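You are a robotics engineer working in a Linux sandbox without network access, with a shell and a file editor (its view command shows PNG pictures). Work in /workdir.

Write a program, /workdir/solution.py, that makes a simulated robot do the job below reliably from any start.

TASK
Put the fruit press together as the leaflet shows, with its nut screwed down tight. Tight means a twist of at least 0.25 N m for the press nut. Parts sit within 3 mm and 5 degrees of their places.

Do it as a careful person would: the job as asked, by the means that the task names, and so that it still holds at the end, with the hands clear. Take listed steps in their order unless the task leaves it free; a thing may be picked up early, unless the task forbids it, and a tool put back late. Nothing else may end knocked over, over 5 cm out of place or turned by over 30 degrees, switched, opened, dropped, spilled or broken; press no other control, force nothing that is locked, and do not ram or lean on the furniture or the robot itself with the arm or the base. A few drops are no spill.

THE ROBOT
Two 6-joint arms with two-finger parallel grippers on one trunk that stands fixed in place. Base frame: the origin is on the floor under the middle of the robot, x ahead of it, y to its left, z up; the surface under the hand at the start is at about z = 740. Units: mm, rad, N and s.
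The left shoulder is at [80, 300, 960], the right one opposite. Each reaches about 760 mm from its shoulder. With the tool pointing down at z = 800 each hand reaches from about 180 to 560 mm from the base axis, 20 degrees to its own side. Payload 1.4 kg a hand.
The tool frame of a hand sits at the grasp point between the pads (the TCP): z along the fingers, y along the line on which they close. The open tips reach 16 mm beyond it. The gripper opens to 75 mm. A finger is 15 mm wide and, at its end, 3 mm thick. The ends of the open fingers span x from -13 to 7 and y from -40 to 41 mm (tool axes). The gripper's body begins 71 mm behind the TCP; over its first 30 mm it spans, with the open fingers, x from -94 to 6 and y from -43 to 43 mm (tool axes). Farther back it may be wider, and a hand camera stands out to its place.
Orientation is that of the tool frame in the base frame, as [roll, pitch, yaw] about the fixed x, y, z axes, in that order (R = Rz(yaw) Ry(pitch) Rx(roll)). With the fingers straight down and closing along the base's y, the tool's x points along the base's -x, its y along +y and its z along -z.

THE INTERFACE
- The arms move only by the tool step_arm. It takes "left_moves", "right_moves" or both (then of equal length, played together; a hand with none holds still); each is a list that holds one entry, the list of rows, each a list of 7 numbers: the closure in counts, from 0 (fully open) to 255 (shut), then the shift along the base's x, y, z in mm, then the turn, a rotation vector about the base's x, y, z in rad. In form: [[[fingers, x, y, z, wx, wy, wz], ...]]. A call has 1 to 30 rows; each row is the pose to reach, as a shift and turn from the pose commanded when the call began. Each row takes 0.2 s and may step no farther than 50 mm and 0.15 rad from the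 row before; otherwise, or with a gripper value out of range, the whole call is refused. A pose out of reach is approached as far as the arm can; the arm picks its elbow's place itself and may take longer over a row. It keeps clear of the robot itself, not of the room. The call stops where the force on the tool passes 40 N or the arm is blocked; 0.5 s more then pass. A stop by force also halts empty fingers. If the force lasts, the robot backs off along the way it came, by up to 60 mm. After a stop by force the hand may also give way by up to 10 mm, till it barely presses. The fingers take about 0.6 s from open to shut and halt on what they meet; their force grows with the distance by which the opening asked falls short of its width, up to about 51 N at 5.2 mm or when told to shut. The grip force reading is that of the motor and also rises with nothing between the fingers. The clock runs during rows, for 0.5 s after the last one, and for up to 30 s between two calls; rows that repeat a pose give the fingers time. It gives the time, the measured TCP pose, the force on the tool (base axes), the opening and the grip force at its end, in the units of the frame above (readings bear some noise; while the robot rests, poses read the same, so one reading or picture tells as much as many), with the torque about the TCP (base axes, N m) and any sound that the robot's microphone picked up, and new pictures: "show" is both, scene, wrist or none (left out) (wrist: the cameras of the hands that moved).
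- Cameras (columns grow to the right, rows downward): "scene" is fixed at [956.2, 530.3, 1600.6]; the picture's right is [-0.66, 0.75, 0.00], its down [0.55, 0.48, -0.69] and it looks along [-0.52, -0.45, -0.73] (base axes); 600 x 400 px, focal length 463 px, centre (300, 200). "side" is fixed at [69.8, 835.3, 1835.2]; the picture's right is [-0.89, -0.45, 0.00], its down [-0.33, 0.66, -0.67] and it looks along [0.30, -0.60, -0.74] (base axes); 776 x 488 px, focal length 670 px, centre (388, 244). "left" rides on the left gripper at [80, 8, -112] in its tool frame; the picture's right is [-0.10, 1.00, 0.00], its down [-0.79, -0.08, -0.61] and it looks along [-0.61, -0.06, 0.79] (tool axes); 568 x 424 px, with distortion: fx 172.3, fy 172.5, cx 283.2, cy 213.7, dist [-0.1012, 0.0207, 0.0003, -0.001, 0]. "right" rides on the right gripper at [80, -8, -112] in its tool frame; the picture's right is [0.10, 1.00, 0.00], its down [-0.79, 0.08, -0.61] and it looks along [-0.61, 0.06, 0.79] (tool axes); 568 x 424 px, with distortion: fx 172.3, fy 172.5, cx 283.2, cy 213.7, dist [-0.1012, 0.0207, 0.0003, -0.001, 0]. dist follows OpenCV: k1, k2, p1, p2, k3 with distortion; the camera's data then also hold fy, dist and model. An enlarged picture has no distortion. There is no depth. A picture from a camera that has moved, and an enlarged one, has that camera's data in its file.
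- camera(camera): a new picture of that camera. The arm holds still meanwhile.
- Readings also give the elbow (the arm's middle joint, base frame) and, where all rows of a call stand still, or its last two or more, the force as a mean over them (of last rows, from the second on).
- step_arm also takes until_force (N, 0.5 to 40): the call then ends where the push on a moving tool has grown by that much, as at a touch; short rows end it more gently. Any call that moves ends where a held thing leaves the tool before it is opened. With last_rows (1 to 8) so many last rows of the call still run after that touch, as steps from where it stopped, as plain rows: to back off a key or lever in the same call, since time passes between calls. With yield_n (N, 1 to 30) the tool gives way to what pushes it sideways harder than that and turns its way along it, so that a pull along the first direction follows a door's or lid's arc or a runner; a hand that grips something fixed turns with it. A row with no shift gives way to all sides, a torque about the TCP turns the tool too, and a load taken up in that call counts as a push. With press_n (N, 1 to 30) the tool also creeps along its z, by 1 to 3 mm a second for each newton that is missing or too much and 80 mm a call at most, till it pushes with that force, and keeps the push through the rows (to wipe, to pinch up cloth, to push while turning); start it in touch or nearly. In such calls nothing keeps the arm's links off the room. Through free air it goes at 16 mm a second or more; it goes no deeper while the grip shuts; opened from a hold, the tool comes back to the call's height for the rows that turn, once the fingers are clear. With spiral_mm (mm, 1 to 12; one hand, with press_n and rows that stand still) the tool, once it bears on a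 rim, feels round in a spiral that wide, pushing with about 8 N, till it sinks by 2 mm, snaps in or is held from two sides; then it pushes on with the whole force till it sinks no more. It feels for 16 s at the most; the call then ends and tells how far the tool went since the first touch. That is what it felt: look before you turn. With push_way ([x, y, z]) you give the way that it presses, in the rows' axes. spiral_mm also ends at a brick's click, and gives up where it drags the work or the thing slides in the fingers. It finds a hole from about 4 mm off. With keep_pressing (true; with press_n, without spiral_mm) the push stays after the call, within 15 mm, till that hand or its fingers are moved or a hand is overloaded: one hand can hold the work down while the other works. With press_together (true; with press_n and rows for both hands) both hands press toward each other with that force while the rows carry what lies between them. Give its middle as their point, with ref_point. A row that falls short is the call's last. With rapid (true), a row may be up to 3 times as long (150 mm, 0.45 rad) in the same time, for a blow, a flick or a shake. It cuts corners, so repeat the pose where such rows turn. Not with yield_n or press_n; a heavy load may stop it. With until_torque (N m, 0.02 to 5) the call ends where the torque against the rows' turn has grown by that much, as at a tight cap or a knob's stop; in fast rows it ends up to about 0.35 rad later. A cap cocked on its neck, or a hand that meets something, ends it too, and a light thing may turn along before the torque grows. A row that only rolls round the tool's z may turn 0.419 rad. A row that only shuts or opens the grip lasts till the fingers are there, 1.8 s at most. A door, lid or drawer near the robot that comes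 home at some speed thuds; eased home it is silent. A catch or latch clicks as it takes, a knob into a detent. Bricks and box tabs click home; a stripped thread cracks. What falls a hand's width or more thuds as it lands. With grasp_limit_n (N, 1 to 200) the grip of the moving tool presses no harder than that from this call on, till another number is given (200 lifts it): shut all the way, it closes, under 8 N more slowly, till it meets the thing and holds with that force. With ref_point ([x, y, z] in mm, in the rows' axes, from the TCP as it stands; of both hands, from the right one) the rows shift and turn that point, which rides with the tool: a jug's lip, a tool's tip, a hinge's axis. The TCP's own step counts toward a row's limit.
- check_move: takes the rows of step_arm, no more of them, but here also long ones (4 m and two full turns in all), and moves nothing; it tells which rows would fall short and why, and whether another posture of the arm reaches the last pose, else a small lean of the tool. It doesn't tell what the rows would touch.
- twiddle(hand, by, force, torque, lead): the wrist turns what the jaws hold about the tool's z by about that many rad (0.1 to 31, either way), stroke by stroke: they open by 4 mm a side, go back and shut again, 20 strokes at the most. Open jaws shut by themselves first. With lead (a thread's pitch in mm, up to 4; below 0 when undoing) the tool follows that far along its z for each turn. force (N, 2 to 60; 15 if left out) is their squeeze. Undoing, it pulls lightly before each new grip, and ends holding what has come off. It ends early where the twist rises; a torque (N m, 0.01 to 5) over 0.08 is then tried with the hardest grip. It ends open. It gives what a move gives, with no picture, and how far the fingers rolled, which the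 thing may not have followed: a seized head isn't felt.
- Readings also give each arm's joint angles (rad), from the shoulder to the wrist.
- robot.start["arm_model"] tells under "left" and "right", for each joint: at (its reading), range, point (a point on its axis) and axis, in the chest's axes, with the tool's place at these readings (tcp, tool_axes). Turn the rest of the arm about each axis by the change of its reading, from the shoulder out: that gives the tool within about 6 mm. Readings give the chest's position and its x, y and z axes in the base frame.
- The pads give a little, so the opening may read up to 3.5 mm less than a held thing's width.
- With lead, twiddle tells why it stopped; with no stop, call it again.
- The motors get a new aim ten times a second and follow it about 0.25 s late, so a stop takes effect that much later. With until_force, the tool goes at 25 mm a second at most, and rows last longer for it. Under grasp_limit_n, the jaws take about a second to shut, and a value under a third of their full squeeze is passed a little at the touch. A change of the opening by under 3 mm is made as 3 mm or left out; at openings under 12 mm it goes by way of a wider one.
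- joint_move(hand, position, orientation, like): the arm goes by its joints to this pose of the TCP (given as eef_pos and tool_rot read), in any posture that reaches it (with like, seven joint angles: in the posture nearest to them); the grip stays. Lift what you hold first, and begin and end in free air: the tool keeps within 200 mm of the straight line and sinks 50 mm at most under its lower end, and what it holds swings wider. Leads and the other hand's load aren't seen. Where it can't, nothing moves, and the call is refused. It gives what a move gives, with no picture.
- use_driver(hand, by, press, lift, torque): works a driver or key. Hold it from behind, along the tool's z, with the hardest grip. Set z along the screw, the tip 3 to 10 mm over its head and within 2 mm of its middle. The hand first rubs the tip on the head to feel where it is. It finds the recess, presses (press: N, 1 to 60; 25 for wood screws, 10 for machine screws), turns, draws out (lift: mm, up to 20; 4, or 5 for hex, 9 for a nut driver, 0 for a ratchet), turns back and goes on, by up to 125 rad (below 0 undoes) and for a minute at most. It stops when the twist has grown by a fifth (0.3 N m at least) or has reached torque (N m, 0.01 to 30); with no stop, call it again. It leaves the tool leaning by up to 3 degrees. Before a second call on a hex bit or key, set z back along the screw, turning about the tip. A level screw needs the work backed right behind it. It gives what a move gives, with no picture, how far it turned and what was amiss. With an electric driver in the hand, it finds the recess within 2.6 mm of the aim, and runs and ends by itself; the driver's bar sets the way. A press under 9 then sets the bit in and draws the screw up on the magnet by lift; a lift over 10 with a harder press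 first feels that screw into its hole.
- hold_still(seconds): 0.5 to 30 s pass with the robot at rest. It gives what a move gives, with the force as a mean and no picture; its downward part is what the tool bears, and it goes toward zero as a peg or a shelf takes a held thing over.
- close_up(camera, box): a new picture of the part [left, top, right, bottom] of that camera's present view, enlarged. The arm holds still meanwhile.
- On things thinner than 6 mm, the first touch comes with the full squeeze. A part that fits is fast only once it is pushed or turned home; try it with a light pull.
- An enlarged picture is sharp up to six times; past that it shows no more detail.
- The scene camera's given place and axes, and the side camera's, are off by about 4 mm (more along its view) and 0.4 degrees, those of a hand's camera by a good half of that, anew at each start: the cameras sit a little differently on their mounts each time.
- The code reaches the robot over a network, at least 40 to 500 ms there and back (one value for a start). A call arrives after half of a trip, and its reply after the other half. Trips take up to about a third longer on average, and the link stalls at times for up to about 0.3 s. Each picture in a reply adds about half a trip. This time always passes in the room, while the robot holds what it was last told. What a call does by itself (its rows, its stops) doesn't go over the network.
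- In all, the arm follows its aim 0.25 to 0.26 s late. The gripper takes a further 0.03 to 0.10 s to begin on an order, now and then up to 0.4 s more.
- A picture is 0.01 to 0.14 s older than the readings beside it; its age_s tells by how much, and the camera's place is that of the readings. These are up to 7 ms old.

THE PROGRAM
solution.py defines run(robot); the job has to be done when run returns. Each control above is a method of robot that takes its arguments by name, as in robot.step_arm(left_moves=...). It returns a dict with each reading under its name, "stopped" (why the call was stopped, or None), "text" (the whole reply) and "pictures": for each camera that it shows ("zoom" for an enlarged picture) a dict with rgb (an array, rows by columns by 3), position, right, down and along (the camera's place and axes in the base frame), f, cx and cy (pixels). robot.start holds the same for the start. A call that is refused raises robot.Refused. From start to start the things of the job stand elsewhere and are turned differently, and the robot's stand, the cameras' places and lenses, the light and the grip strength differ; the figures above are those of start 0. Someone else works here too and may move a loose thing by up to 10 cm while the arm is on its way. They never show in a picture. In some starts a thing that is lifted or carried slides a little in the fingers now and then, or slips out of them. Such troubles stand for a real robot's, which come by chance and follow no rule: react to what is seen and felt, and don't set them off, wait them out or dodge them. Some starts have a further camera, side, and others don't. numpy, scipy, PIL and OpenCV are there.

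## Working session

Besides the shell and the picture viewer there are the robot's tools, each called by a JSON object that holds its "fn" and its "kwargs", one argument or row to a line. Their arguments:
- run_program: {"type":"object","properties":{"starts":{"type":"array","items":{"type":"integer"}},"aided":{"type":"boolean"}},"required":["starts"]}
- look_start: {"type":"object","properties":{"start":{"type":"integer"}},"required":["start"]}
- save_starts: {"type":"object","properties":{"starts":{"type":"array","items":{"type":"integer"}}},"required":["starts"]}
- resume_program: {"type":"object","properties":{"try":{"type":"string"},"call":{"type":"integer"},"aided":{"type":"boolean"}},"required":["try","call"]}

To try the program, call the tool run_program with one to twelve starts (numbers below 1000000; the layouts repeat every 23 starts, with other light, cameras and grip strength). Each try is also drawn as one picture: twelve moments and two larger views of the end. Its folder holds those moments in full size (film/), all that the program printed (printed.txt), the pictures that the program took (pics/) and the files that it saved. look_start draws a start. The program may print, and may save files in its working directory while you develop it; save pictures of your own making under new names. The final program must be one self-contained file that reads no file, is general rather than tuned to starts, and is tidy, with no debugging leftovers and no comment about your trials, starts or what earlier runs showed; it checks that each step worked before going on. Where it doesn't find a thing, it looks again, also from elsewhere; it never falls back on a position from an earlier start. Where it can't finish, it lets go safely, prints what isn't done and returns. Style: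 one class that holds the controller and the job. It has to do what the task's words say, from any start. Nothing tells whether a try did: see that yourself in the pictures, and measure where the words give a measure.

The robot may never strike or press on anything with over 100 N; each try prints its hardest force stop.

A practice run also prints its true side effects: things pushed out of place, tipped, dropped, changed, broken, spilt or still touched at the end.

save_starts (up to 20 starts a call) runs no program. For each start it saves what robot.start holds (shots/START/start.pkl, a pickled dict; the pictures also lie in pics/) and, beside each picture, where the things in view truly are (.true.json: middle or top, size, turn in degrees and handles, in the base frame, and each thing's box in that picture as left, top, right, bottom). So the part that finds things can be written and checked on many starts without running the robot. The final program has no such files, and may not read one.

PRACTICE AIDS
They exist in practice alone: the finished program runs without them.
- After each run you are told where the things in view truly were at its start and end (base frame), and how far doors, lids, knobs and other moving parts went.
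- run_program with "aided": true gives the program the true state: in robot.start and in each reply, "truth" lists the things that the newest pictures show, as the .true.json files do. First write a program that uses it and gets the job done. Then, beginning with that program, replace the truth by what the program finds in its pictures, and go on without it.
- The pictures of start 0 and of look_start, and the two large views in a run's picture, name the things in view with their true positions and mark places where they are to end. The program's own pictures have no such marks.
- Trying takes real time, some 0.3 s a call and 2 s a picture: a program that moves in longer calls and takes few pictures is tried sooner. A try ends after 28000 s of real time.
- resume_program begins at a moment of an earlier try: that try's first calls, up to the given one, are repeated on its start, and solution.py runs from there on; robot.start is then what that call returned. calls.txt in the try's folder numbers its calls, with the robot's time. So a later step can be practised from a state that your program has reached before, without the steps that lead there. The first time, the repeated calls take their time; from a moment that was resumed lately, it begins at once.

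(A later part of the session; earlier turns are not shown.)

```bash
cd /workdir; grep -n "take {\|TROUBLE\|STEP" runs/040_start94/log.txt | cut -c1-180 | sed -n 1,70p
```

```text
97: 158.4   331  === STEP 0 after call 49
101: 158.4   331   take {strainer left merit 3.71 w3/17 lean 15 pad [ 0.  0. 32.] [458.4 228.0 748.0 y-9.4 t0.0] -> [-115.4 0.0 45.0 y-0.0 t0.0]}
134: 190.9   379  === STEP 1 after call 70
138: 190.9   380   take {half plate left merit 2.63 w7/21 lean 55 pad [11. 43. 33.] [431.3 -134.0 740.0 y26.3 t0.0] -> [0.0 0.0 45.0 y-0.0 t0.0]}
173: 223.7   435  === STEP 2 after call 95
177: 223.7   435   take {half plate right merit 3.85 w34/48 lean 15 pad [33.  0. 34.] [435.7 -279.9 740.0 y-18.5 t0.0] -> [-83.2 -289.2 0.0 y-179.8 t0.0] RELAY}
183: 235.9   448    TROUBLE the half plate is not where it was
198: 245.0   473   take {half plate right merit 3.97 w34/48 lean 10 pad [33.  0. 33.] [436.5 -379.3 740.4 y-15.9 t0.5] -> [-82.1 -317.4 0.0 y-179.8 t0.0] RELAY}
226: 285.5   520   take {half plate right merit 4.05 w24/38 lean 30 pad [38.  0. 35.] [494.2 -317.3 740.0 y180.0 t0.0] -> [0.0 0.0 45.0 y180.0 t0.0]}
260: 321.4   566  === STEP 3 after call 150
264: 321.4   567   take {block right merit 3.65 w24/38 lean 40 pad [ 0. 23. 64.] [659.1 -321.7 740.0 y68.2 t0.0] -> [0.0 25.5 67.0 y90.0 t0.0]}
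297: 347.6   600   take {block right merit 3.86 w24/38 lean 40 pad [  0. -30.  53.] [581.7 25.4 806.1 y-89.4 t0.4] -> [0.0 25.5 67.0 y-90.0 t0.0] NUDGE}
316: 362.7   618  === STEP 4 after call 186
320: 362.7   619   take {block right merit 3.40 w24/38 lean 55 pad [  0. -34.  53.] [756.4 -196.9 740.0 y-101.5 t0.0] -> [0.0 -25.5 67.0 y-90.0 t0.0]}
350: 387.8   648  === STEP 5 after call 206
354: 387.8   649   take {stave left merit 3.50 w10/24 lean 60 pad [ 0.  0. 91.] [535.6 149.9 748.0 y86.7 t0.0] -> [63.9 20.8 45.0 y18.0 t0.0]}
393: 435.1   706  === STEP 6 after call 233
397: 435.1   707   take {stave right merit 3.32 w10/24 lean 65 pad [ 0. -6. 91.] [557.1 -355.9 748.0 y91.3 t0.0] -> [63.9 -20.8 45.0 y162.0 t0.0]}
433: 477.2   752  === STEP 7 after call 257
437: 477.2   753   take {stave left merit 3.90 w10/24 lean 35 pad [ 0.  6. 87.] [539.9 190.7 748.4 y87.0 t0.1] -> [39.5 54.4 45.0 y54.0 t0.0]}
469: 510.1   790  === STEP 8 after call 277
473: 510.1   791   take {stave right merit 3.87 w10/24 lean 40 pad [ 0.  6. 87.] [556.9 -315.9 745.9 y90.9 t0.3] -> [39.5 -54.4 45.0 y126.0 t0.0]}
510: 552.2   845  === STEP 9 after call 302
514: 552.2   846   take {stave right merit 4.05 w10/24 lean 35 pad [ 0.  0. 87.] [555.4 -274.0 746.1 y91.0 t0.3] -> [0.0 -67.2 45.0 y90.0 t0.0]}
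551: 588.0   902  === STEP 10 after call 328
555: 588.0   903   take {stave left merit 3.96 w10/24 lean 30 pad [ 0.  0. 86.] [542.8 232.0 748.4 y86.5 t0.2] -> [0.0 67.2 45.0 y90.0 t0.0]}
591: 628.9   955  === STEP 11 after call 352
595: 628.9   956   take {stave right merit 3.65 w10/24 lean 40 pad [ 0. -6. 91.] [554.6 -189.6 746.4 y91.0 t0.3] -> [-39.5 54.4 45.0 y126.0 t0.0]}
627: 661.5   991  === STEP 12 after call 372
631: 661.5   992   take {stave left merit 3.57 w10/24 lean 35 pad [ 0. -6. 91.] [545.3 275.8 748.3 y86.7 t0.2] -> [-39.5 -54.4 45.0 y54.0 t0.0]}
667: 697.9  1038  === STEP 13 after call 397
671: 697.9  1038   take {stave right merit 3.93 w10/24 lean 35 pad [ 0.  0. 87.] [555.8 -230.0 747.0 y90.9 t0.2] -> [-63.9 20.8 45.0 y162.0 t0.0]}
709: 741.5  1090  === STEP 14 after call 423
713: 741.5  1090   take {stave left merit 3.96 w10/24 lean 30 pad [ 0.  0. 86.] [547.9 318.3 748.2 y86.6 t0.3] -> [-63.9 -20.8 45.0 y18.0 t0.0]}
773: 812.5  1169   take {stave left merit 4.01 w10/24 lean 30 pad [ 0.  0. 86.] [516.0 -24.9 785.3 y-160.7 t1.1] -> [-63.9 -20.8 45.0 y-162.0 t0.0]}
850: 927.5  1328    TROUBLE the stave does not go into its place
891: 958.2  1371   take {stave left merit 3.83 w10/24 lean 45 pad [ 0. -6. 87.] [537.3 151.5 747.3 y86.6 t0.3] -> [-63.9 -20.8 45.0 y18.0 t0.0]}
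927:1002.4  1428   take {stave left merit 3.88 w10/24 lean 45 pad [ 0.  3. 91.] [515.8 -25.1 784.6 y-161.4 t1.0] -> [-63.9 -20.8 45.0 y-162.0 t0.0]}
964:1039.1  1478   take {stave left merit 3.36 w10/24 lean 30 pad [ 0.  0. 86.] [515.7 -24.9 785.0 y19.1 t1.2] -> [-63.9 -20.8 45.0 y18.0 t0.0]}
1054:1167.2  1655    TROUBLE the stave does not go into its place
1096:1199.0  1696   take {stave left merit 3.36 w10/24 lean 30 pad [ 0.  0. 86.] [538.1 148.4 748.2 y-93.2 t0.4] -> [-63.9 -20.8 45.0 y-162.0 t0.0]}
1159:1275.9  1794   take {stave left merit 3.30 w10/24 lean 45 pad [ 0. -3. 91.] [516.1 -25.0 784.4 y19.6 t1.0] -> [-63.9 -20.8 45.0 y18.0 t0.0]}
1197:1306.7  1837   take {stave left merit 3.30 w10/24 lean 45 pad [ 0.  3. 91.] [516.0 -24.7 784.7 y-160.9 t1.3] -> [-63.9 -20.8 45.0 y-162.0 t0.0]}
1263:1371.7  1935   take {stave left merit 3.14 w10/24 lean 60 pad [ 0. -6. 91.] [516.0 -24.9 785.5 y19.6 t1.3] -> [-63.9 -20.8 45.0 y18.0 t0.0]}
1298:1399.1  1968   take {stave left merit 3.17 w10/24 lean 60 pad [ 0.  6. 91.] [516.1 -25.1 786.2 y-161.2 t1.5] -> [-63.9 -20.8 45.0 y-162.0 t0.0]}
1398:1515.0  2147   take {stave left merit 2.88 w10/24 lean 30 pad [ 0.  0. 86.] [516.4 -24.8 785.1 y19.5 t1.1] -> [-63.9 -20.8 45.0 y18.0 t0.0]}
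1480:1636.6  2324    TROUBLE the stave does not go into its place
1524:1669.9  2368   take {stave left merit 3.11 w33/47 lean 70 pad [-4.  0. 90.] [537.5 148.7 747.6 y-93.3 t0.3] -> [-63.9 -20.8 45.0 y18.0 t0.0]}
1570:1744.4  2447  === STEP 15 after call 989
1574:1744.4  2447   take {hoop left merit 3.74 w14/28 lean 35 pad [70.  0. 21.] [685.3 290.8 740.0 y-154.6 t0.0] -> [0.0 0.0 126.0 y180.0 t0.0]}
1606:1782.4  2483  === STEP 16 after call 1011
1610:1782.4  2484   take {collar left merit 3.93 w36/50 lean 50 pad [ 0.  0. 20.] [465.5 52.2 740.0 y45.0 t0.0] -> [0.0 0.0 133.0 y15.0 t0.0]}
1646:1825.4  2531  === STEP 17 after call 1038
1650:1825.4  2531   take {nut left merit 4.02 w34/48 lean 40 pad [ 0.  0. 25.] [440.6 380.4 740.0 y-70.2 t0.0] -> [0.0 0.0 160.4 y-45.0 t0.0]}
```

```bash
cd /workdir && ls && ls runs | tail -30 && wc -l src/*.py && cat dev/build.sh && diff <(cat src/a_geo.py src/b_solid.py src/c_parts.py src/d_vision.py src/e_job.py src/f_job.py) final_v1.py | head -150
```

```text
bench
dev
final_v1.py
pics
runs
shots
solution.py
src
src_ctx10
src_ctx11
src_ctx6
src_ctx7
src_ctx8
src_ctx9
start0
030_start82
030_start84
031_start78
032_start77
033_start77
034_start77
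035_start75
036_start78
037_start78
038_start78
039_start103
039_start106
039_start16
039_start17
039_start18
039_start19
039_start20
039_start21
039_start22
039_start94
039_start97
039_start98
040_start113
040_start121
040_start122
040_start129
040_start21
040_start94
040_start97
040_start98
   227 src/a_geo.py
   167 src/b_solid.py
   326 src/c_parts.py
   275 src/d_vision.py
   445 src/e_job.py
   631 src/f_job.py
  2071 total
#!/bin/bash
# build.sh [final | extra files...]
cd /workdir
if [ "$1" = final ]; then cat src/*.py > solution.py; else cat src/*.py dev/wrap.py "$@" > solution.py; fi
python -c "
import ast;ast.parse(open('solution.py').read())" && wc -l solution.py
346,348c346,348
< def gaps(shape, points, least=np.min):
<     """About how far points lie outside a shape, below 0 inside; with np.argmin, which of its solids is the nearest."""
<     return least([(faces[:, :3] @ points.T - faces[:, 3:]).max(0) for faces in shape.planes], 0)
---
> def gaps(shape, points):
>     """About how far points lie outside a shape; below 0 inside."""
>     return np.min([(faces[:, :3] @ points.T - faces[:, 3:]).max(0) for faces in shape.planes], 0)
626d625
<     core = core[gaps(shape, core) < 0][:60]
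630c629
<                            core=core, middle=(low + high) / 2,
---
>                            core=core[gaps(shape, core) < 0][:60], middle=(low + high) / 2,
632d630
<     part.core_looks = np.array(shape.looks)[gaps(shape, core, np.argmin)]
925,927c923,925
< def colour_gains(view, others):
<     """For each look and each third pixel, how much better (-1 to 1) that look explains the colour than the known things
<     do; and how far off those are."""
---
> def colour_gauge(view, part, others):
>     """A function that tells for sets of points how much better (-1 to 1) a part there would explain the view's
>     colours than the known things do."""
933,950c931,939
<     own, known, weights = LOOKS[:, None], LOOKS[look], TRUST * [0.5, 1, 1]
<     gains = np.minimum((shades - known) ** 2 @ weights, 1) - (shades - own) ** 2 @ weights
<     gains /= np.minimum((own - known) ** 2 @ weights, 1) + 0.2
<     return gains.clip(-1, 1), reach.reshape(pixels.shape[:2])
< 
< 
< def colour_gauge(views, others):
<     """A function that tells for sets of points, and their looks, how well the views' colours bear them out."""
<     maps = [colour_gains(view, others) for view in views]
< 
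<     def gauge(points, looks):
<         total = 0
<         for view, (gains, reach) in zip(views, maps):
<             cells = np.moveaxis(project(view, points)[0] // 3, -1, 0).clip(-1, 1000).astype(int)
<             index = np.ravel_multi_index(cells, reach.shape, 'clip')
<             unhidden = np.linalg.norm(points - view.camera[:3, 3], axis=-1) < reach.ravel()[index] + 2
<             total += gains[looks, index] * (in_frame(view, points) & unhidden)
<         return total.mean(-1) / len(views)
---
>     own, known, weights = LOOKS[part.shape.looks[0]], LOOKS[look], TRUST * [0.5, 1, 1]
>     gain = np.minimum((shades - known) ** 2 @ weights, 1) - (shades - own) ** 2 @ weights
>     gain = (gain / (np.minimum((own - known) ** 2 @ weights, 1) + 0.2)).clip(-1, 1)
> 
>     def gauge(points):
>         cells = np.moveaxis(project(view, points)[0] // 3, -1, 0).clip(-1, 1000).astype(int)
>         index = np.ravel_multi_index(cells, pixels.shape[:2], 'clip')
>         shown = in_frame(view, points) & (np.linalg.norm(points - view.camera[:3, 3], axis=-1) < reach[index] + 2)
>         return (gain[index] * shown).mean(-1)
959c948
<     points = points[np.argsort(-gauge(points[:, None], part.shape.looks[0]))[:400]]
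---
>     points = points[np.argsort(-gauge(points[:, None]))[:400]]
965c954
<         return gauge(core, part.core_looks) - np.maximum(BENCH_Z - core[..., 2].min(-1), 0) / 50
---
>         return gauge(core) - np.maximum(BENCH_Z - core[..., 2].min(-1), 0) / 50
1471c1460,1463
<         gauge = colour_gauge(views, others)
---
>         gauges = [colour_gauge(view, part, others) for view in views]
> 
>         def gauge(points):
>             return np.mean([one(points) for one in gauges], 0)
1475,1476c1467
<             score = found.support * found.count / (found.count + 10) + bonus
<             score += 0.3 * gauge(apply(found.pose, part.core), part.core_looks)
---
>             score = found.support * found.count / (found.count + 10) + 0.3 * gauge(apply(found.pose, part.core)) + bonus
1520c1511
<                 colour = colour_gauge(views, others)(apply(found.pose, part.core), part.core_looks)
---
>                 colour = np.mean([colour_gauge(view, part, others)(apply(found.pose, part.core)) for view in views])
```

```bash
cd /workdir && cat src/e_job.py
```

```text
# --------------------------------------------------------------------------------------------------------- job

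HOVER, LIFT = 40.0, 30.0  # over a grip: where the hand looks from, and how far it lifts straight up
SET_DOWN, HAND_OVER = np.outer([25, 6], UP), np.zeros((1, 3))  # the approach to a spot on the bench, and in the air
TWIST, TIGHT = 750.0, 375.0  # N mm, put on the nut and to be felt: over the 250 asked, as the joints have friction
GOOD = 2.6  # the merit of a grip that needs no better
FOUND, SURE = 0.42, 0.58  # the least support of a fit that is believed: where a thing is expected, and elsewhere

# A thing is lost while its pose isn't known, and moved once a hand has been at it. Its failures are the plans that
# didn't get it home, and refuted are the poses at which a closer look didn't find it.
Thing = make_dataclass('Thing', ['part', 'pose', ('placed', bool, False), ('lost', bool, False),
                                 ('moved', bool, False), ('failures', tuple, ()), ('refuted', tuple, ())], eq=False)


def is_fallen(thing):
    return (thing.pose @ thing.part.likes)[:, 2, 2].max() < 0.99


class PressAssembler:
    """Drives the arms and cameras, and puts the press together. A step that fails raises RuntimeError."""

    def __init__(self, robot):
        self.robot, self.troubles = robot, (RuntimeError, robot.Refused)
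        self.errors = np.r_[np.zeros(9), ARM_TYPICAL, ARM_TYPICAL]
        self.cov = np.diag(np.r_[30, 30, 0.1, [4] * 3, [0.005] * 3, ARM_SPREAD, ARM_SPREAD] ** 2)
        self.arms = {hand: SimpleNamespace(closure=0, bias=np.zeros(6), held=None, astray=True, axial=False)
                     for hand in SIDE}
        self.read(robot.start)
        self.lenses = {name: robot.start['pictures'][name] for name in ('scene', *SIDE)}
        self.mounts = {name: new_view(lens).camera for name, lens in self.lenses.items()}
        for hand, arm in self.arms.items():
            arm.aim = arm.read
            self.mounts[hand] = inv(arm.read) @ self.mounts[hand]
        self.things, self.base, self.bench, self.working = [], None, None, set()
        self.chance = np.random.default_rng(0)

    # ---- state

    def read(self, reply):
        for hand, arm in self.arms.items():
            arm.read = pose(reply[hand + '_eef_pos'], Rotation.from_euler('xyz', reply[hand + '_tool_rot']).as_matrix())
            arm.joints, arm.opening = inverse(hand, arm.read), reply[hand + '_opening']
            arm.force = np.array(reply[hand + '_ft_force'])

    def load(self, hand):
        held = self.arms[hand].held
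        return held.part.mass if held else 0.0

    def posture(self, hand, errors=None):
        """The true joint angles."""
        arm, errors = self.arms[hand], self.errors if errors is None else errors
        return true_joints(hand, arm.joints, inverse(hand, arm.aim), self.load(hand), errors[ARM[hand]])

    def tool(self, hand, errors=None):
        """Where the tool truly is."""
        errors = self.errors if errors is None else errors
        return forward(hand, self.posture(hand, errors), errors[ARM[hand]])

    def tool_for(self, hand, q):
        return forward(hand, q, self.errors[ARM[hand]])

    def posture_for(self, hand, T):
        return inverse(hand, np.asarray(T), self.errors[ARM[hand]])

    def room(self, hand, q):
        return room(q - self.errors[ARM[hand]][OFFSETS])

    def spare(self, hand, tools):
        """How far tool poses stay within the joints' ranges."""
        return self.room(hand, self.posture_for(hand, tools))

    def add(self, part, T):
        self.things.append(Thing(part, T))
        return self.things[-1]

    def move_held(self, *hands):
        for hand in hands:
            if self.arms[hand].held:
                self.arms[hand].held.pose = self.tool(hand) @ self.arms[hand].hold

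    def shapes(self, *but):
        return [(thing.part.shape, thing.pose) for thing in self.things if thing not in but and not thing.lost]

    def trunk(self):
        return TRUNK, pose(np.mean([self.errors[ARM[hand]][MOUNT] for hand in SIDE], 0) + BENCH_Z * UP)

    def obstacles(self, *but):
        return [(thing.part.solid, thing.pose) for thing in self.things if thing not in but] + [self.trunk()]

    def in_press(self, thing):
        skin = apply(inv(self.base.pose) @ thing.pose, thing.part.skin)
        return np.hypot(*skin.mean(0)[:2]) < 125 and skin[:, 2].min() > 30

    def slots(self, part):
        """Each place for a part in the stands: the stand, the pose, and the thing that is in it, if any."""
        for kind_of_stand, content, places in STANDS:
            for stand, place in product(self.things, places if content is part else ()):
                if stand.part is kind_of_stand:
                    T = stand.pose @ place
                    inside = [thing for thing in self.things if thing.part is part and not thing.lost
                              and np.linalg.norm(apart(part, thing.pose, T) * [1, 1, 2, 60, 60, 30]) < 15]
                    yield stand, T, (inside or [None])[0]

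    def contents(self, stand):
        """What a stand holds: each thing, and its place in the stand."""
        return {thing: inv(stand.pose) @ likeness(part, T, thing.pose)
                for _, part, _ in STANDS for other, T, thing in self.slots(part) if thing and other is stand}

    def with_contents(self, thing):
        """The kind of a thing; of a stand, with what it holds."""
        contents = self.contents(thing)
        return loaded(thing.part, next(iter(contents)).part, contents.values()) if contents else thing.part

    def relocate(self, thing, T):
        """Notes a thing's new pose. What it holds goes along."""
        for content, place in self.contents(thing).items():
            content.pose = T @ (inv(thing.pose) @ content.pose if content.moved else place)
        thing.pose, thing.lost = T, False

    # ---- moving

    def play(self, hand, aims, **options):
        """Sends the arm through the aims. Gives the reason why it was stopped, if it was."""
        arm, before, stopped = self.arms[hand], self.arms[hand].read, None
        aims = [T for a, b in zip([arm.aim] + aims, aims) for T in between(a, b, 48, 0.145)]
        for first in range(0, len(aims), 30):
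            rows = [[arm.closure, *offset(T, arm.aim).tolist()] for T in aims[first:first + 30]]
            reply = self.robot.step_arm(**{hand + '_moves': [rows]}, **options)
            self.read(reply)
            stopped = reply['stopped'] or ('out of reach' if 'out of reach' in reply['text'] else None)
            arm.aim = aims[first:first + 30][-1]
            if stopped:
                for reset in self.arms.values() if reply['stopped'] else [arm]:
                    reset.aim, reset.astray = reset.read, True
                break
        rest = np.arange(len(self.errors))[ARM[hand]][REST]
        kept = np.exp(-np.linalg.norm(arm.read[:3, 3] - before[:3, 3]) / 100)
        self.errors[rest] *= kept
        self.cov[rest] *= kept
        self.cov[:, rest] *= kept
        self.cov[rest, rest] += (1 - kept ** 2) * ARM_SPREAD[REST] ** 2
        self.move_held(hand)
        return stopped

    def follow(self, hand, postures, push=(0, 0, 0), free=True):
        """Leads the tool through true postures, one a row, making up for the arm's errors, its lag and its load.
        push: a force to be put on what the tool meets. free: the way is clear, so a miss tells of a bias."""
        arm, errors, load = self.arms[hand], self.errors[ARM[hand]], self.load(hand)
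        last, travel, aims = self.posture(hand), 0, []
        for q in postures:
            last, travel, reading = q, 0.6 * travel + q - last, q - errors[OFFSETS]
            reading += q - true_joints(hand, reading, reading, load, errors)
            point = apply(forward(hand, q), apply(arm.hold, arm.held.part.middle) if arm.held else PAD)
            give = joint_torques(hand, q, point, push - load * GRAVITY) / STIFFNESS
            aim = reading + LAG * travel / (np.abs(travel) + LAG_ONSET) + give + arm.bias
            aims.append(forward(hand, within_range(aim)))
        stopped = self.play(hand, aims)
        if arm.held and arm.opening < max(arm.width - 2.5, arm.width / 2):
            thing, arm.held = arm.held, None
            thing.pose, thing.lost = shifted(thing.pose, (BENCH_Z - thing.pose[2, 3]) * UP), True
            raise RuntimeError(f'the {thing.part.name} slipped out of the fingers')
        if stopped and (free or 'blocked' not in stopped):
            raise RuntimeError(f'the {hand} arm was stopped: {stopped}')
        if free:
            arm.bias = (arm.bias + 0.3 * (postures[-1] - self.posture(hand)).clip(-0.02, 0.02)).clip(-0.04, 0.04)

    def glide(self, hand, T, pace=10.0, **options):
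        """Moves the tool straight to a pose, by pace mm a row."""
        self.follow(hand, self.posture_for(hand, between(self.tool(hand), T, pace, 0.05)), **options)

    def servo(self, hand, T, point, tolerance):
        """Glides to a pose over and over, till a point in the tool's frame is there. Tells whether it came near."""
        arm, bias = self.arms[hand], self.arms[hand].bias
        for _ in range(6):
            miss = np.linalg.norm((apply(self.tool(hand), point) - apply(T, point)) * [1, 1, 0.6])
            if miss < tolerance:
                break
            self.glide(hand, T)
        if miss > tolerance + 3:
            arm.bias = bias
        return miss <= tolerance + 3

    def set_fingers(self, hand, opening):
        """Notes the opening for the rows to come."""
        self.arms[hand].closure = int(np.clip(round(255 * (1 - opening / 75)), 0, 255))

    def move_fingers(self, hand, opening):
        self.set_fingers(hand, opening)
        self.play(hand, [self.arms[hand].aim] * 2)

    def hazard(self, hand, ways):
        """For straight ways in joint space (ways x steps x 6): their cost, and the clearance at each step."""
        arm = self.arms[hand]
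        balls = gripper_balls(round(max(arm.opening, 75 * (1 - arm.closure / 255))))
        if arm.held:
            balls = np.vstack([balls, level(apply(arm.hold, arm.held.part.skin), 0.5)])
        postures = ways.reshape(-1, 6)
        balls = arm_balls(hand, postures, self.tool_for(hand, postures), balls)
        obstacles, other = self.obstacles(arm.held), OTHER[hand]
        if other in self.working:
            obstacles += arm_obstacles(other, self.posture(other), self.tool(other), self.arms[other].opening)
        clear = clearance(*balls, obstacles).reshape(ways.shape[:2])
        cost = 1 + np.maximum(22 - clear, 0) ** 2 / 25 + 150 * np.maximum(2 - clear, 0)
        if self.base:
            zone = clearance(*balls, [(LEAFLET_ZONE, self.base.pose)]).reshape(ways.shape[:2])
            cost += np.maximum(10 - zone, 0) / 4
        return cost.mean(1) * np.linalg.norm((ways[:, -1] - ways[:, 0]) * LEVERS, axis=1), clear

    def exits(self, hand, q):
        """The cheapest ways out of a posture into the open: (cost, posture) pairs."""
        sideways = [r * about(2, yaw)[:, 0] for r in (45, 100) for yaw in np.arange(8) * np.pi / 4]
        shifts = np.array([side + up * UP for side in [np.zeros(3)] + sideways for up in (0, 45)])
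        ends = self.posture_for(hand, shifted(self.tool_for(hand, q), shifts))
        ends = np.vstack([ends - [0, back, 0, 0, 0, 0] for back in (0, 0.1, 0.2, 0.35)])[1:]
        ends = ends[self.room(hand, ends) > 0.02]
        costs, clear = self.hazard(hand, np.linspace(q, ends, 9, axis=1))
        best = np.argsort(costs + 25 * (30 - clear[:, -1]))[:6]
        high = np.argsort(costs - 3 * forward(hand, ends)[:, 2, 3])[:4]
        return [(0.0, q)] + [(costs[i], ends[i]) for i in {*best, *high}]

    def route(self, hand, goal):
        """Postures, one a row, that lead to the goal well clear of everything, and slowly where it is tight."""
        start = self.posture(hand)

        def line(a, b):
            return np.linspace(a, b, int(np.linalg.norm((b - a) * LEVERS) / 12) + 2)

        options = []
        for (out, a), (back, b) in product(self.exits(hand, start), self.exits(hand, goal)):
            for middle in ([], [(a + b) / 2 - [0, 0.25, -0.1, 0, 0, 0]], [(a + b) / 2 - [0, 0.5, -0.4, 0, 0, 0]]):
                corners = np.array([a, *middle, b])
                if not middle or self.room(hand, middle[0]) > 0:
                    options.append((out + back + np.linalg.norm(np.diff(corners, axis=0) * LEVERS, axis=1).sum(),
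                                    out + back, corners))
        least, best = np.inf, None
        for bound, cost, corners in sorted(options, key=by_score)[:150]:
            if bound > 0.9 * least:
                break
            cost += sum(self.hazard(hand, line(a, b)[None])[0][0] for a, b in zip(corners, corners[1:]))
            if cost < least:
                least, best = cost, [start, *corners, goal]
        way = np.vstack([line(a, b) for a, b in zip(best, best[1:])])
        steps = np.linalg.norm(np.diff(way, axis=0) * LEVERS, axis=1)
        gone = np.r_[0, np.cumsum(steps)]
        clear = self.hazard(hand, way[None])[1][0]
        pace = np.minimum(1.6 * clear, 12 + 0.5 * np.minimum(gone, gone[-1] - gone)).clip(8, 42)
        rows = np.r_[0, np.cumsum(steps / pace[1:])]
        return np.column_stack([np.interp(np.linspace(0, rows[-1], int(rows[-1]) + 2)[1:], rows, q) for q in way.T])

    def travel(self, hand, T):
        """Takes the tool to a pose, after parking the other arm unless that holds a thing out."""
        if OTHER[hand] in self.working and not self.arms[OTHER[hand]].held:
            self.park(OTHER[hand])
        self.working.add(hand)
        self.find_aim(hand)
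        self.follow(hand, self.route(hand, self.posture_for(hand, T)))

    def find_aim(self, hand):
        """Sets the commanded pose anew where it isn't known, as at the start and after a stop."""
        arm = self.arms[hand]
        for _ in range(3):
            if arm.astray:
                T = forward(hand, (arm.joints - [0, 0.02, 0, 0, 0, 0]).clip(JOINT_LOW + 0.03, JOINT_HIGH - 0.03))
                angles = Rotation.from_matrix(T[:3, :3]).as_euler('xyz')
                with suppress(self.robot.Refused):
                    reply = self.robot.joint_move(hand=hand, position=T[:3, 3].tolist(), orientation=angles.tolist())
                    self.read(reply)
                    arm.astray, arm.bias = bool(reply['stopped']), np.zeros(6)
                    arm.aim = arm.read if arm.astray else T

    def park(self, hand):
        """Folds an arm away to its side, where it hides the least from the scene camera."""
        eye = self.mounts['scene'][:3, 3]
        rays = unit(self.work_area(60) - eye)
        postures = [np.array([SIDE[hand] * turn, -0.05, 1.65, 1.4, 0, 0]) for turn in (0.9, 1.3, 1.7, 2.1)]
        hidden = [np.isfinite(cast(arm_shape(hand, q), eye, rays)[0]).mean() + 0.02 * abs(q[0]) for q in postures]
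        self.find_aim(hand)
        self.follow(hand, self.route(hand, postures[np.argmin(hidden)]))
        self.working.discard(hand)

    # ---- seeing

    def camera_pose(self, camera, errors):
        if camera == 'scene':
            return twist(self.mounts[camera], errors[SCENE])
        seat = errors[ARM[camera]][SEAT]
        return self.tool(camera, errors) @ self.mounts[camera] @ pose(seat[:3], rot(seat[3:]))

    def look(self, camera, points):
        """An enlarged view of the points."""
        lens, T = self.lenses[camera], self.camera_pose(camera, self.errors)
        size, P = np.array(lens['rgb'].shape[1::-1]), apply(inv(T), points)
        slant = P[:, :2] / np.maximum(P[:, 2], 0.5 * np.linalg.norm(P[:, :2], axis=1))[:, None]
        k1, k2 = lens.get('dist', (0, 0))[:2]
        off_axis = (slant ** 2).sum(1, keepdims=True)
        uv = ([lens['cx'], lens['cy']] + lens['f'] * slant * (1 + k1 * off_axis + k2 * off_axis ** 2)).clip(0, size)
        half = size / 2 * np.clip(((np.ptp(uv, axis=0) + 10) / size).max(), 1 / 6, 0.9)
        middle = ((uv.min(0) + uv.max(0)) / 2).clip(half, size - half)
        box = np.r_[middle - half, middle + half].tolist()
        view = new_view(self.robot.close_up(camera=camera, box=box)['pictures']['zoom'])
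        view.name, view.camera, view.screens = camera, T, [self.trunk()]
        for hand, arm in self.arms.items():
            view.screens.append((gripper_shape(round(arm.opening)), self.tool(hand)))
            if hand != camera:
                view.screens.append((arm_shape(hand, self.posture(hand)), np.eye(4)))
        return view

    def press_pose(self, errors):
        return standing(errors[0], errors[1], BENCH_Z, errors[2])

    def learn(self, view, shape, place, others):
        """Fits a landmark, whose pose place() gives, and corrects the errors by it, as a Kalman filter does."""
        taken = np.r_[PRESS, ARM.get(view.name, SCENE)]

        def seen(errors):
            return view.camera @ inv(self.camera_pose(view.name, errors)) @ place(errors)

        def slopes(errors):
            here, J = seen(errors), np.zeros((6, len(errors)))
            for i in taken:
                J[:, i] = offset(seen(errors + 1e-5 * (np.arange(len(errors)) == i)), here) / 1e-5
            return here, J, J @ self.cov @ J.T + doubt(0.15, 0.15, 0.0005, 0.0005)

        here, J, spread = slopes(self.errors)
        found = fit([view], shape, here, spread, others)
        if found.support < FOUND or found.count < 30:
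            return False
        errors = self.errors
        for again in (False, True, True):
            if again:
                here, J, spread = slopes(errors)
            surprise = offset(found.pose, here) + J @ (errors - self.errors)
            errors = self.errors + self.cov @ J.T @ np.linalg.solve(spread, surprise)
        gain = J @ self.cov
        self.cov = self.cov - gain.T @ found.information @ np.linalg.solve(np.eye(6) + spread @ found.information, gain)
        self.cov = (self.cov + self.cov.T) / 2
        change = self.press_pose(errors) @ inv(self.press_pose(self.errors))
        self.errors = errors
        for thing in self.things:
            thing.pose = change @ thing.pose
        self.move_held(*SIDE)
        view.camera = self.camera_pose(view.name, errors)
        return True

    def look_at_press(self, hand, points):
        """Views of the points from the hand and from the scene camera, each set right by the base in it."""
        base = apply(self.base.pose, BASE.skin)
        near = base[np.linalg.norm((base - points.mean(0))[:, :2], axis=1) < 85]
        views = []
        for camera, landmark in (('scene', base), (hand, near)):
            views.append(self.look(camera, np.vstack([points, landmark])))
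            self.learn(views[-1], BASE.shape, self.press_pose, self.shapes(self.base))
        for view in views:
            view.camera = self.camera_pose(view.name, self.errors)
        return views

    def work_area(self, step):
        """Places on the bench where things may be: around the press, or before the robot till that is found."""
        if self.base:
            return apply(self.base.pose, level(np.mgrid[-230:290:step, -480:480:step].reshape(2, -1).T, 0))
        return level(np.mgrid[300:720:step, -500:600:step].reshape(2, -1).T, BENCH_Z)

    def viewpoint(self, hand, target, distance, slant, swing):
        """A tool pose whose camera sees the target from about so far, so much off the vertical, and so far round."""
        bearing = bearing_of(hand, target)
        wishes = np.array(list(product(distance * np.array([1, 1.15, 1.3, 1.6, 2, 0.7]), np.arange(0.2, 1.2, 0.1),
                                       swing * np.array([1, 0.7, 0.4, 0]))))
        far, slants, swings = wishes.T
        eyes = target - far[:, None] * tool_turn(bearing + swings, slants)[:, :, 2]
        R = tool_turn(bearing + swings, slants - 0.15)
        tools = pose(eyes - R @ self.mounts[hand][:3, 3], R)
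        balls = gripper_balls(75)
        fine = (self.spare(hand, tools) > 0.12) & (tools[:, 2, 3] > BENCH_Z + 165)
        fine &= clearance(placed_balls(tools, balls), balls[:, 3], self.obstacles()) > 25
        if not fine.any():
            raise RuntimeError(f'the {hand} hand finds no place to look from')
        misfit = np.abs((wishes - [distance, slant, swing]) / [150, 0.4, 0.6]).sum(1)
        return tools[np.argmin(np.where(fine, misfit, np.inf))]

    def nearest_hand(self, points):
        return min(SIDE, key=lambda hand: np.linalg.norm(points.mean(0) - SHOULDER[hand]))

    def find(self, part, sights, count=1):
        """Up to count poses at which a part stands on the bench. sights: pairs of views and places that they show."""
        fits = []
        for views, places in sights:
            places = places[clearance(places[:, None] + 6 * UP, np.zeros(1), self.obstacles()) > 3]
            for T in search(views, part, part.rests[0], places, 3 + 3 * count):
                each = [fit([view], part.shape, T, doubt(5, 2, 0.008, 0.1), self.shapes(), False) for view in views]
                counts = np.array([found.count for found in each])
                best = max(each, key=lambda found: found.support * np.sqrt(found.count))
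                support = np.array([found.support for found in each]) @ counts / (counts.sum() + 10)
                fits.append(((support + best.support) / 2, standing(*best.pose[:2, 3], BENCH_Z, yaw_of(best.pose))))
        poses = []
        for support, T in sorted(fits, key=by_score, reverse=True):
            free = may_rest(part, T, self.obstacles() + [(part.solid, S) for S in poses])
            if support > SURE and free and all(np.linalg.norm(offset(T, S)[:3]) > 20 for S in poses):
                poses.append(T)
        return poses[:count]

    def view_from_above(self, hand, points, slant, swing):
        """A hand's view of the points, set right by the base where that shows in it."""
        self.set_fingers(hand, 75)
        self.travel(hand, self.viewpoint(hand, points.mean(0), 250 + 0.3 * np.ptp(points, axis=0).max(), slant, swing))
        view = self.look(hand, points)
        if self.base:
            self.learn(view, BASE.shape, self.press_pose, self.shapes(self.base))
        return view

    def find_base(self):
        """Finds the base with the scene camera, or else with a hand's."""
        for camera in ('scene', 'left', 'right'):
            area = self.work_area(8)
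            view = self.look(camera, area) if camera == 'scene' else self.view_from_above(camera, area, 0.6, 0)
            for T in self.find(BASE, [([view], area)]):
                view = self.look(camera, apply(T, 1.3 * BASE.skin))
                found = max((fit([view], BASE.shape, S, doubt(4, 4, 0.02, 0.05), []) for S in T @ turned(30)),
                            key=lambda found: found.support)
                self.errors[PRESS] = *found.pose[:2, 3], yaw_of(found.pose)
                if self.learn(view, BASE.shape, self.press_pose, []):
                    self.base = self.add(BASE, self.press_pose(self.errors))
                    return
        raise RuntimeError('the base is not to be found')

    def calibrate(self, hand):
        """Learns an arm's errors from views of the base from several sides."""
        self.set_fingers(hand, 40)
        learnt = 0
        for wish in (330, 0.6, 0), (300, 0.5, 0.7), (280, 0.8, -0.7), (300, 0.4, -0.3), (350, 0.8, 0.3):
            self.travel(hand, self.viewpoint(hand, apply(self.base.pose, 60 * UP), *wish))
            view = self.look(hand, apply(self.base.pose, (1.1 if learnt else 1.4) * BASE.skin))
            learnt += self.learn(view, BASE.shape, self.press_pose, self.shapes(self.base))
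            if learnt == 3:
                return
        raise RuntimeError(f'the {hand} camera does not make out the base')

    def learn_fingers(self, hand):
        """Learns how a hand's camera sits from its view of the fingers."""
        fingers = gripper_shape(round(self.arms[hand].opening))
        view = self.look(hand, apply(self.tool(hand), fingers.marks[:, 0]))
        view.screens = []
        self.learn(view, fingers, lambda errors: self.tool(hand, errors), self.shapes())
```

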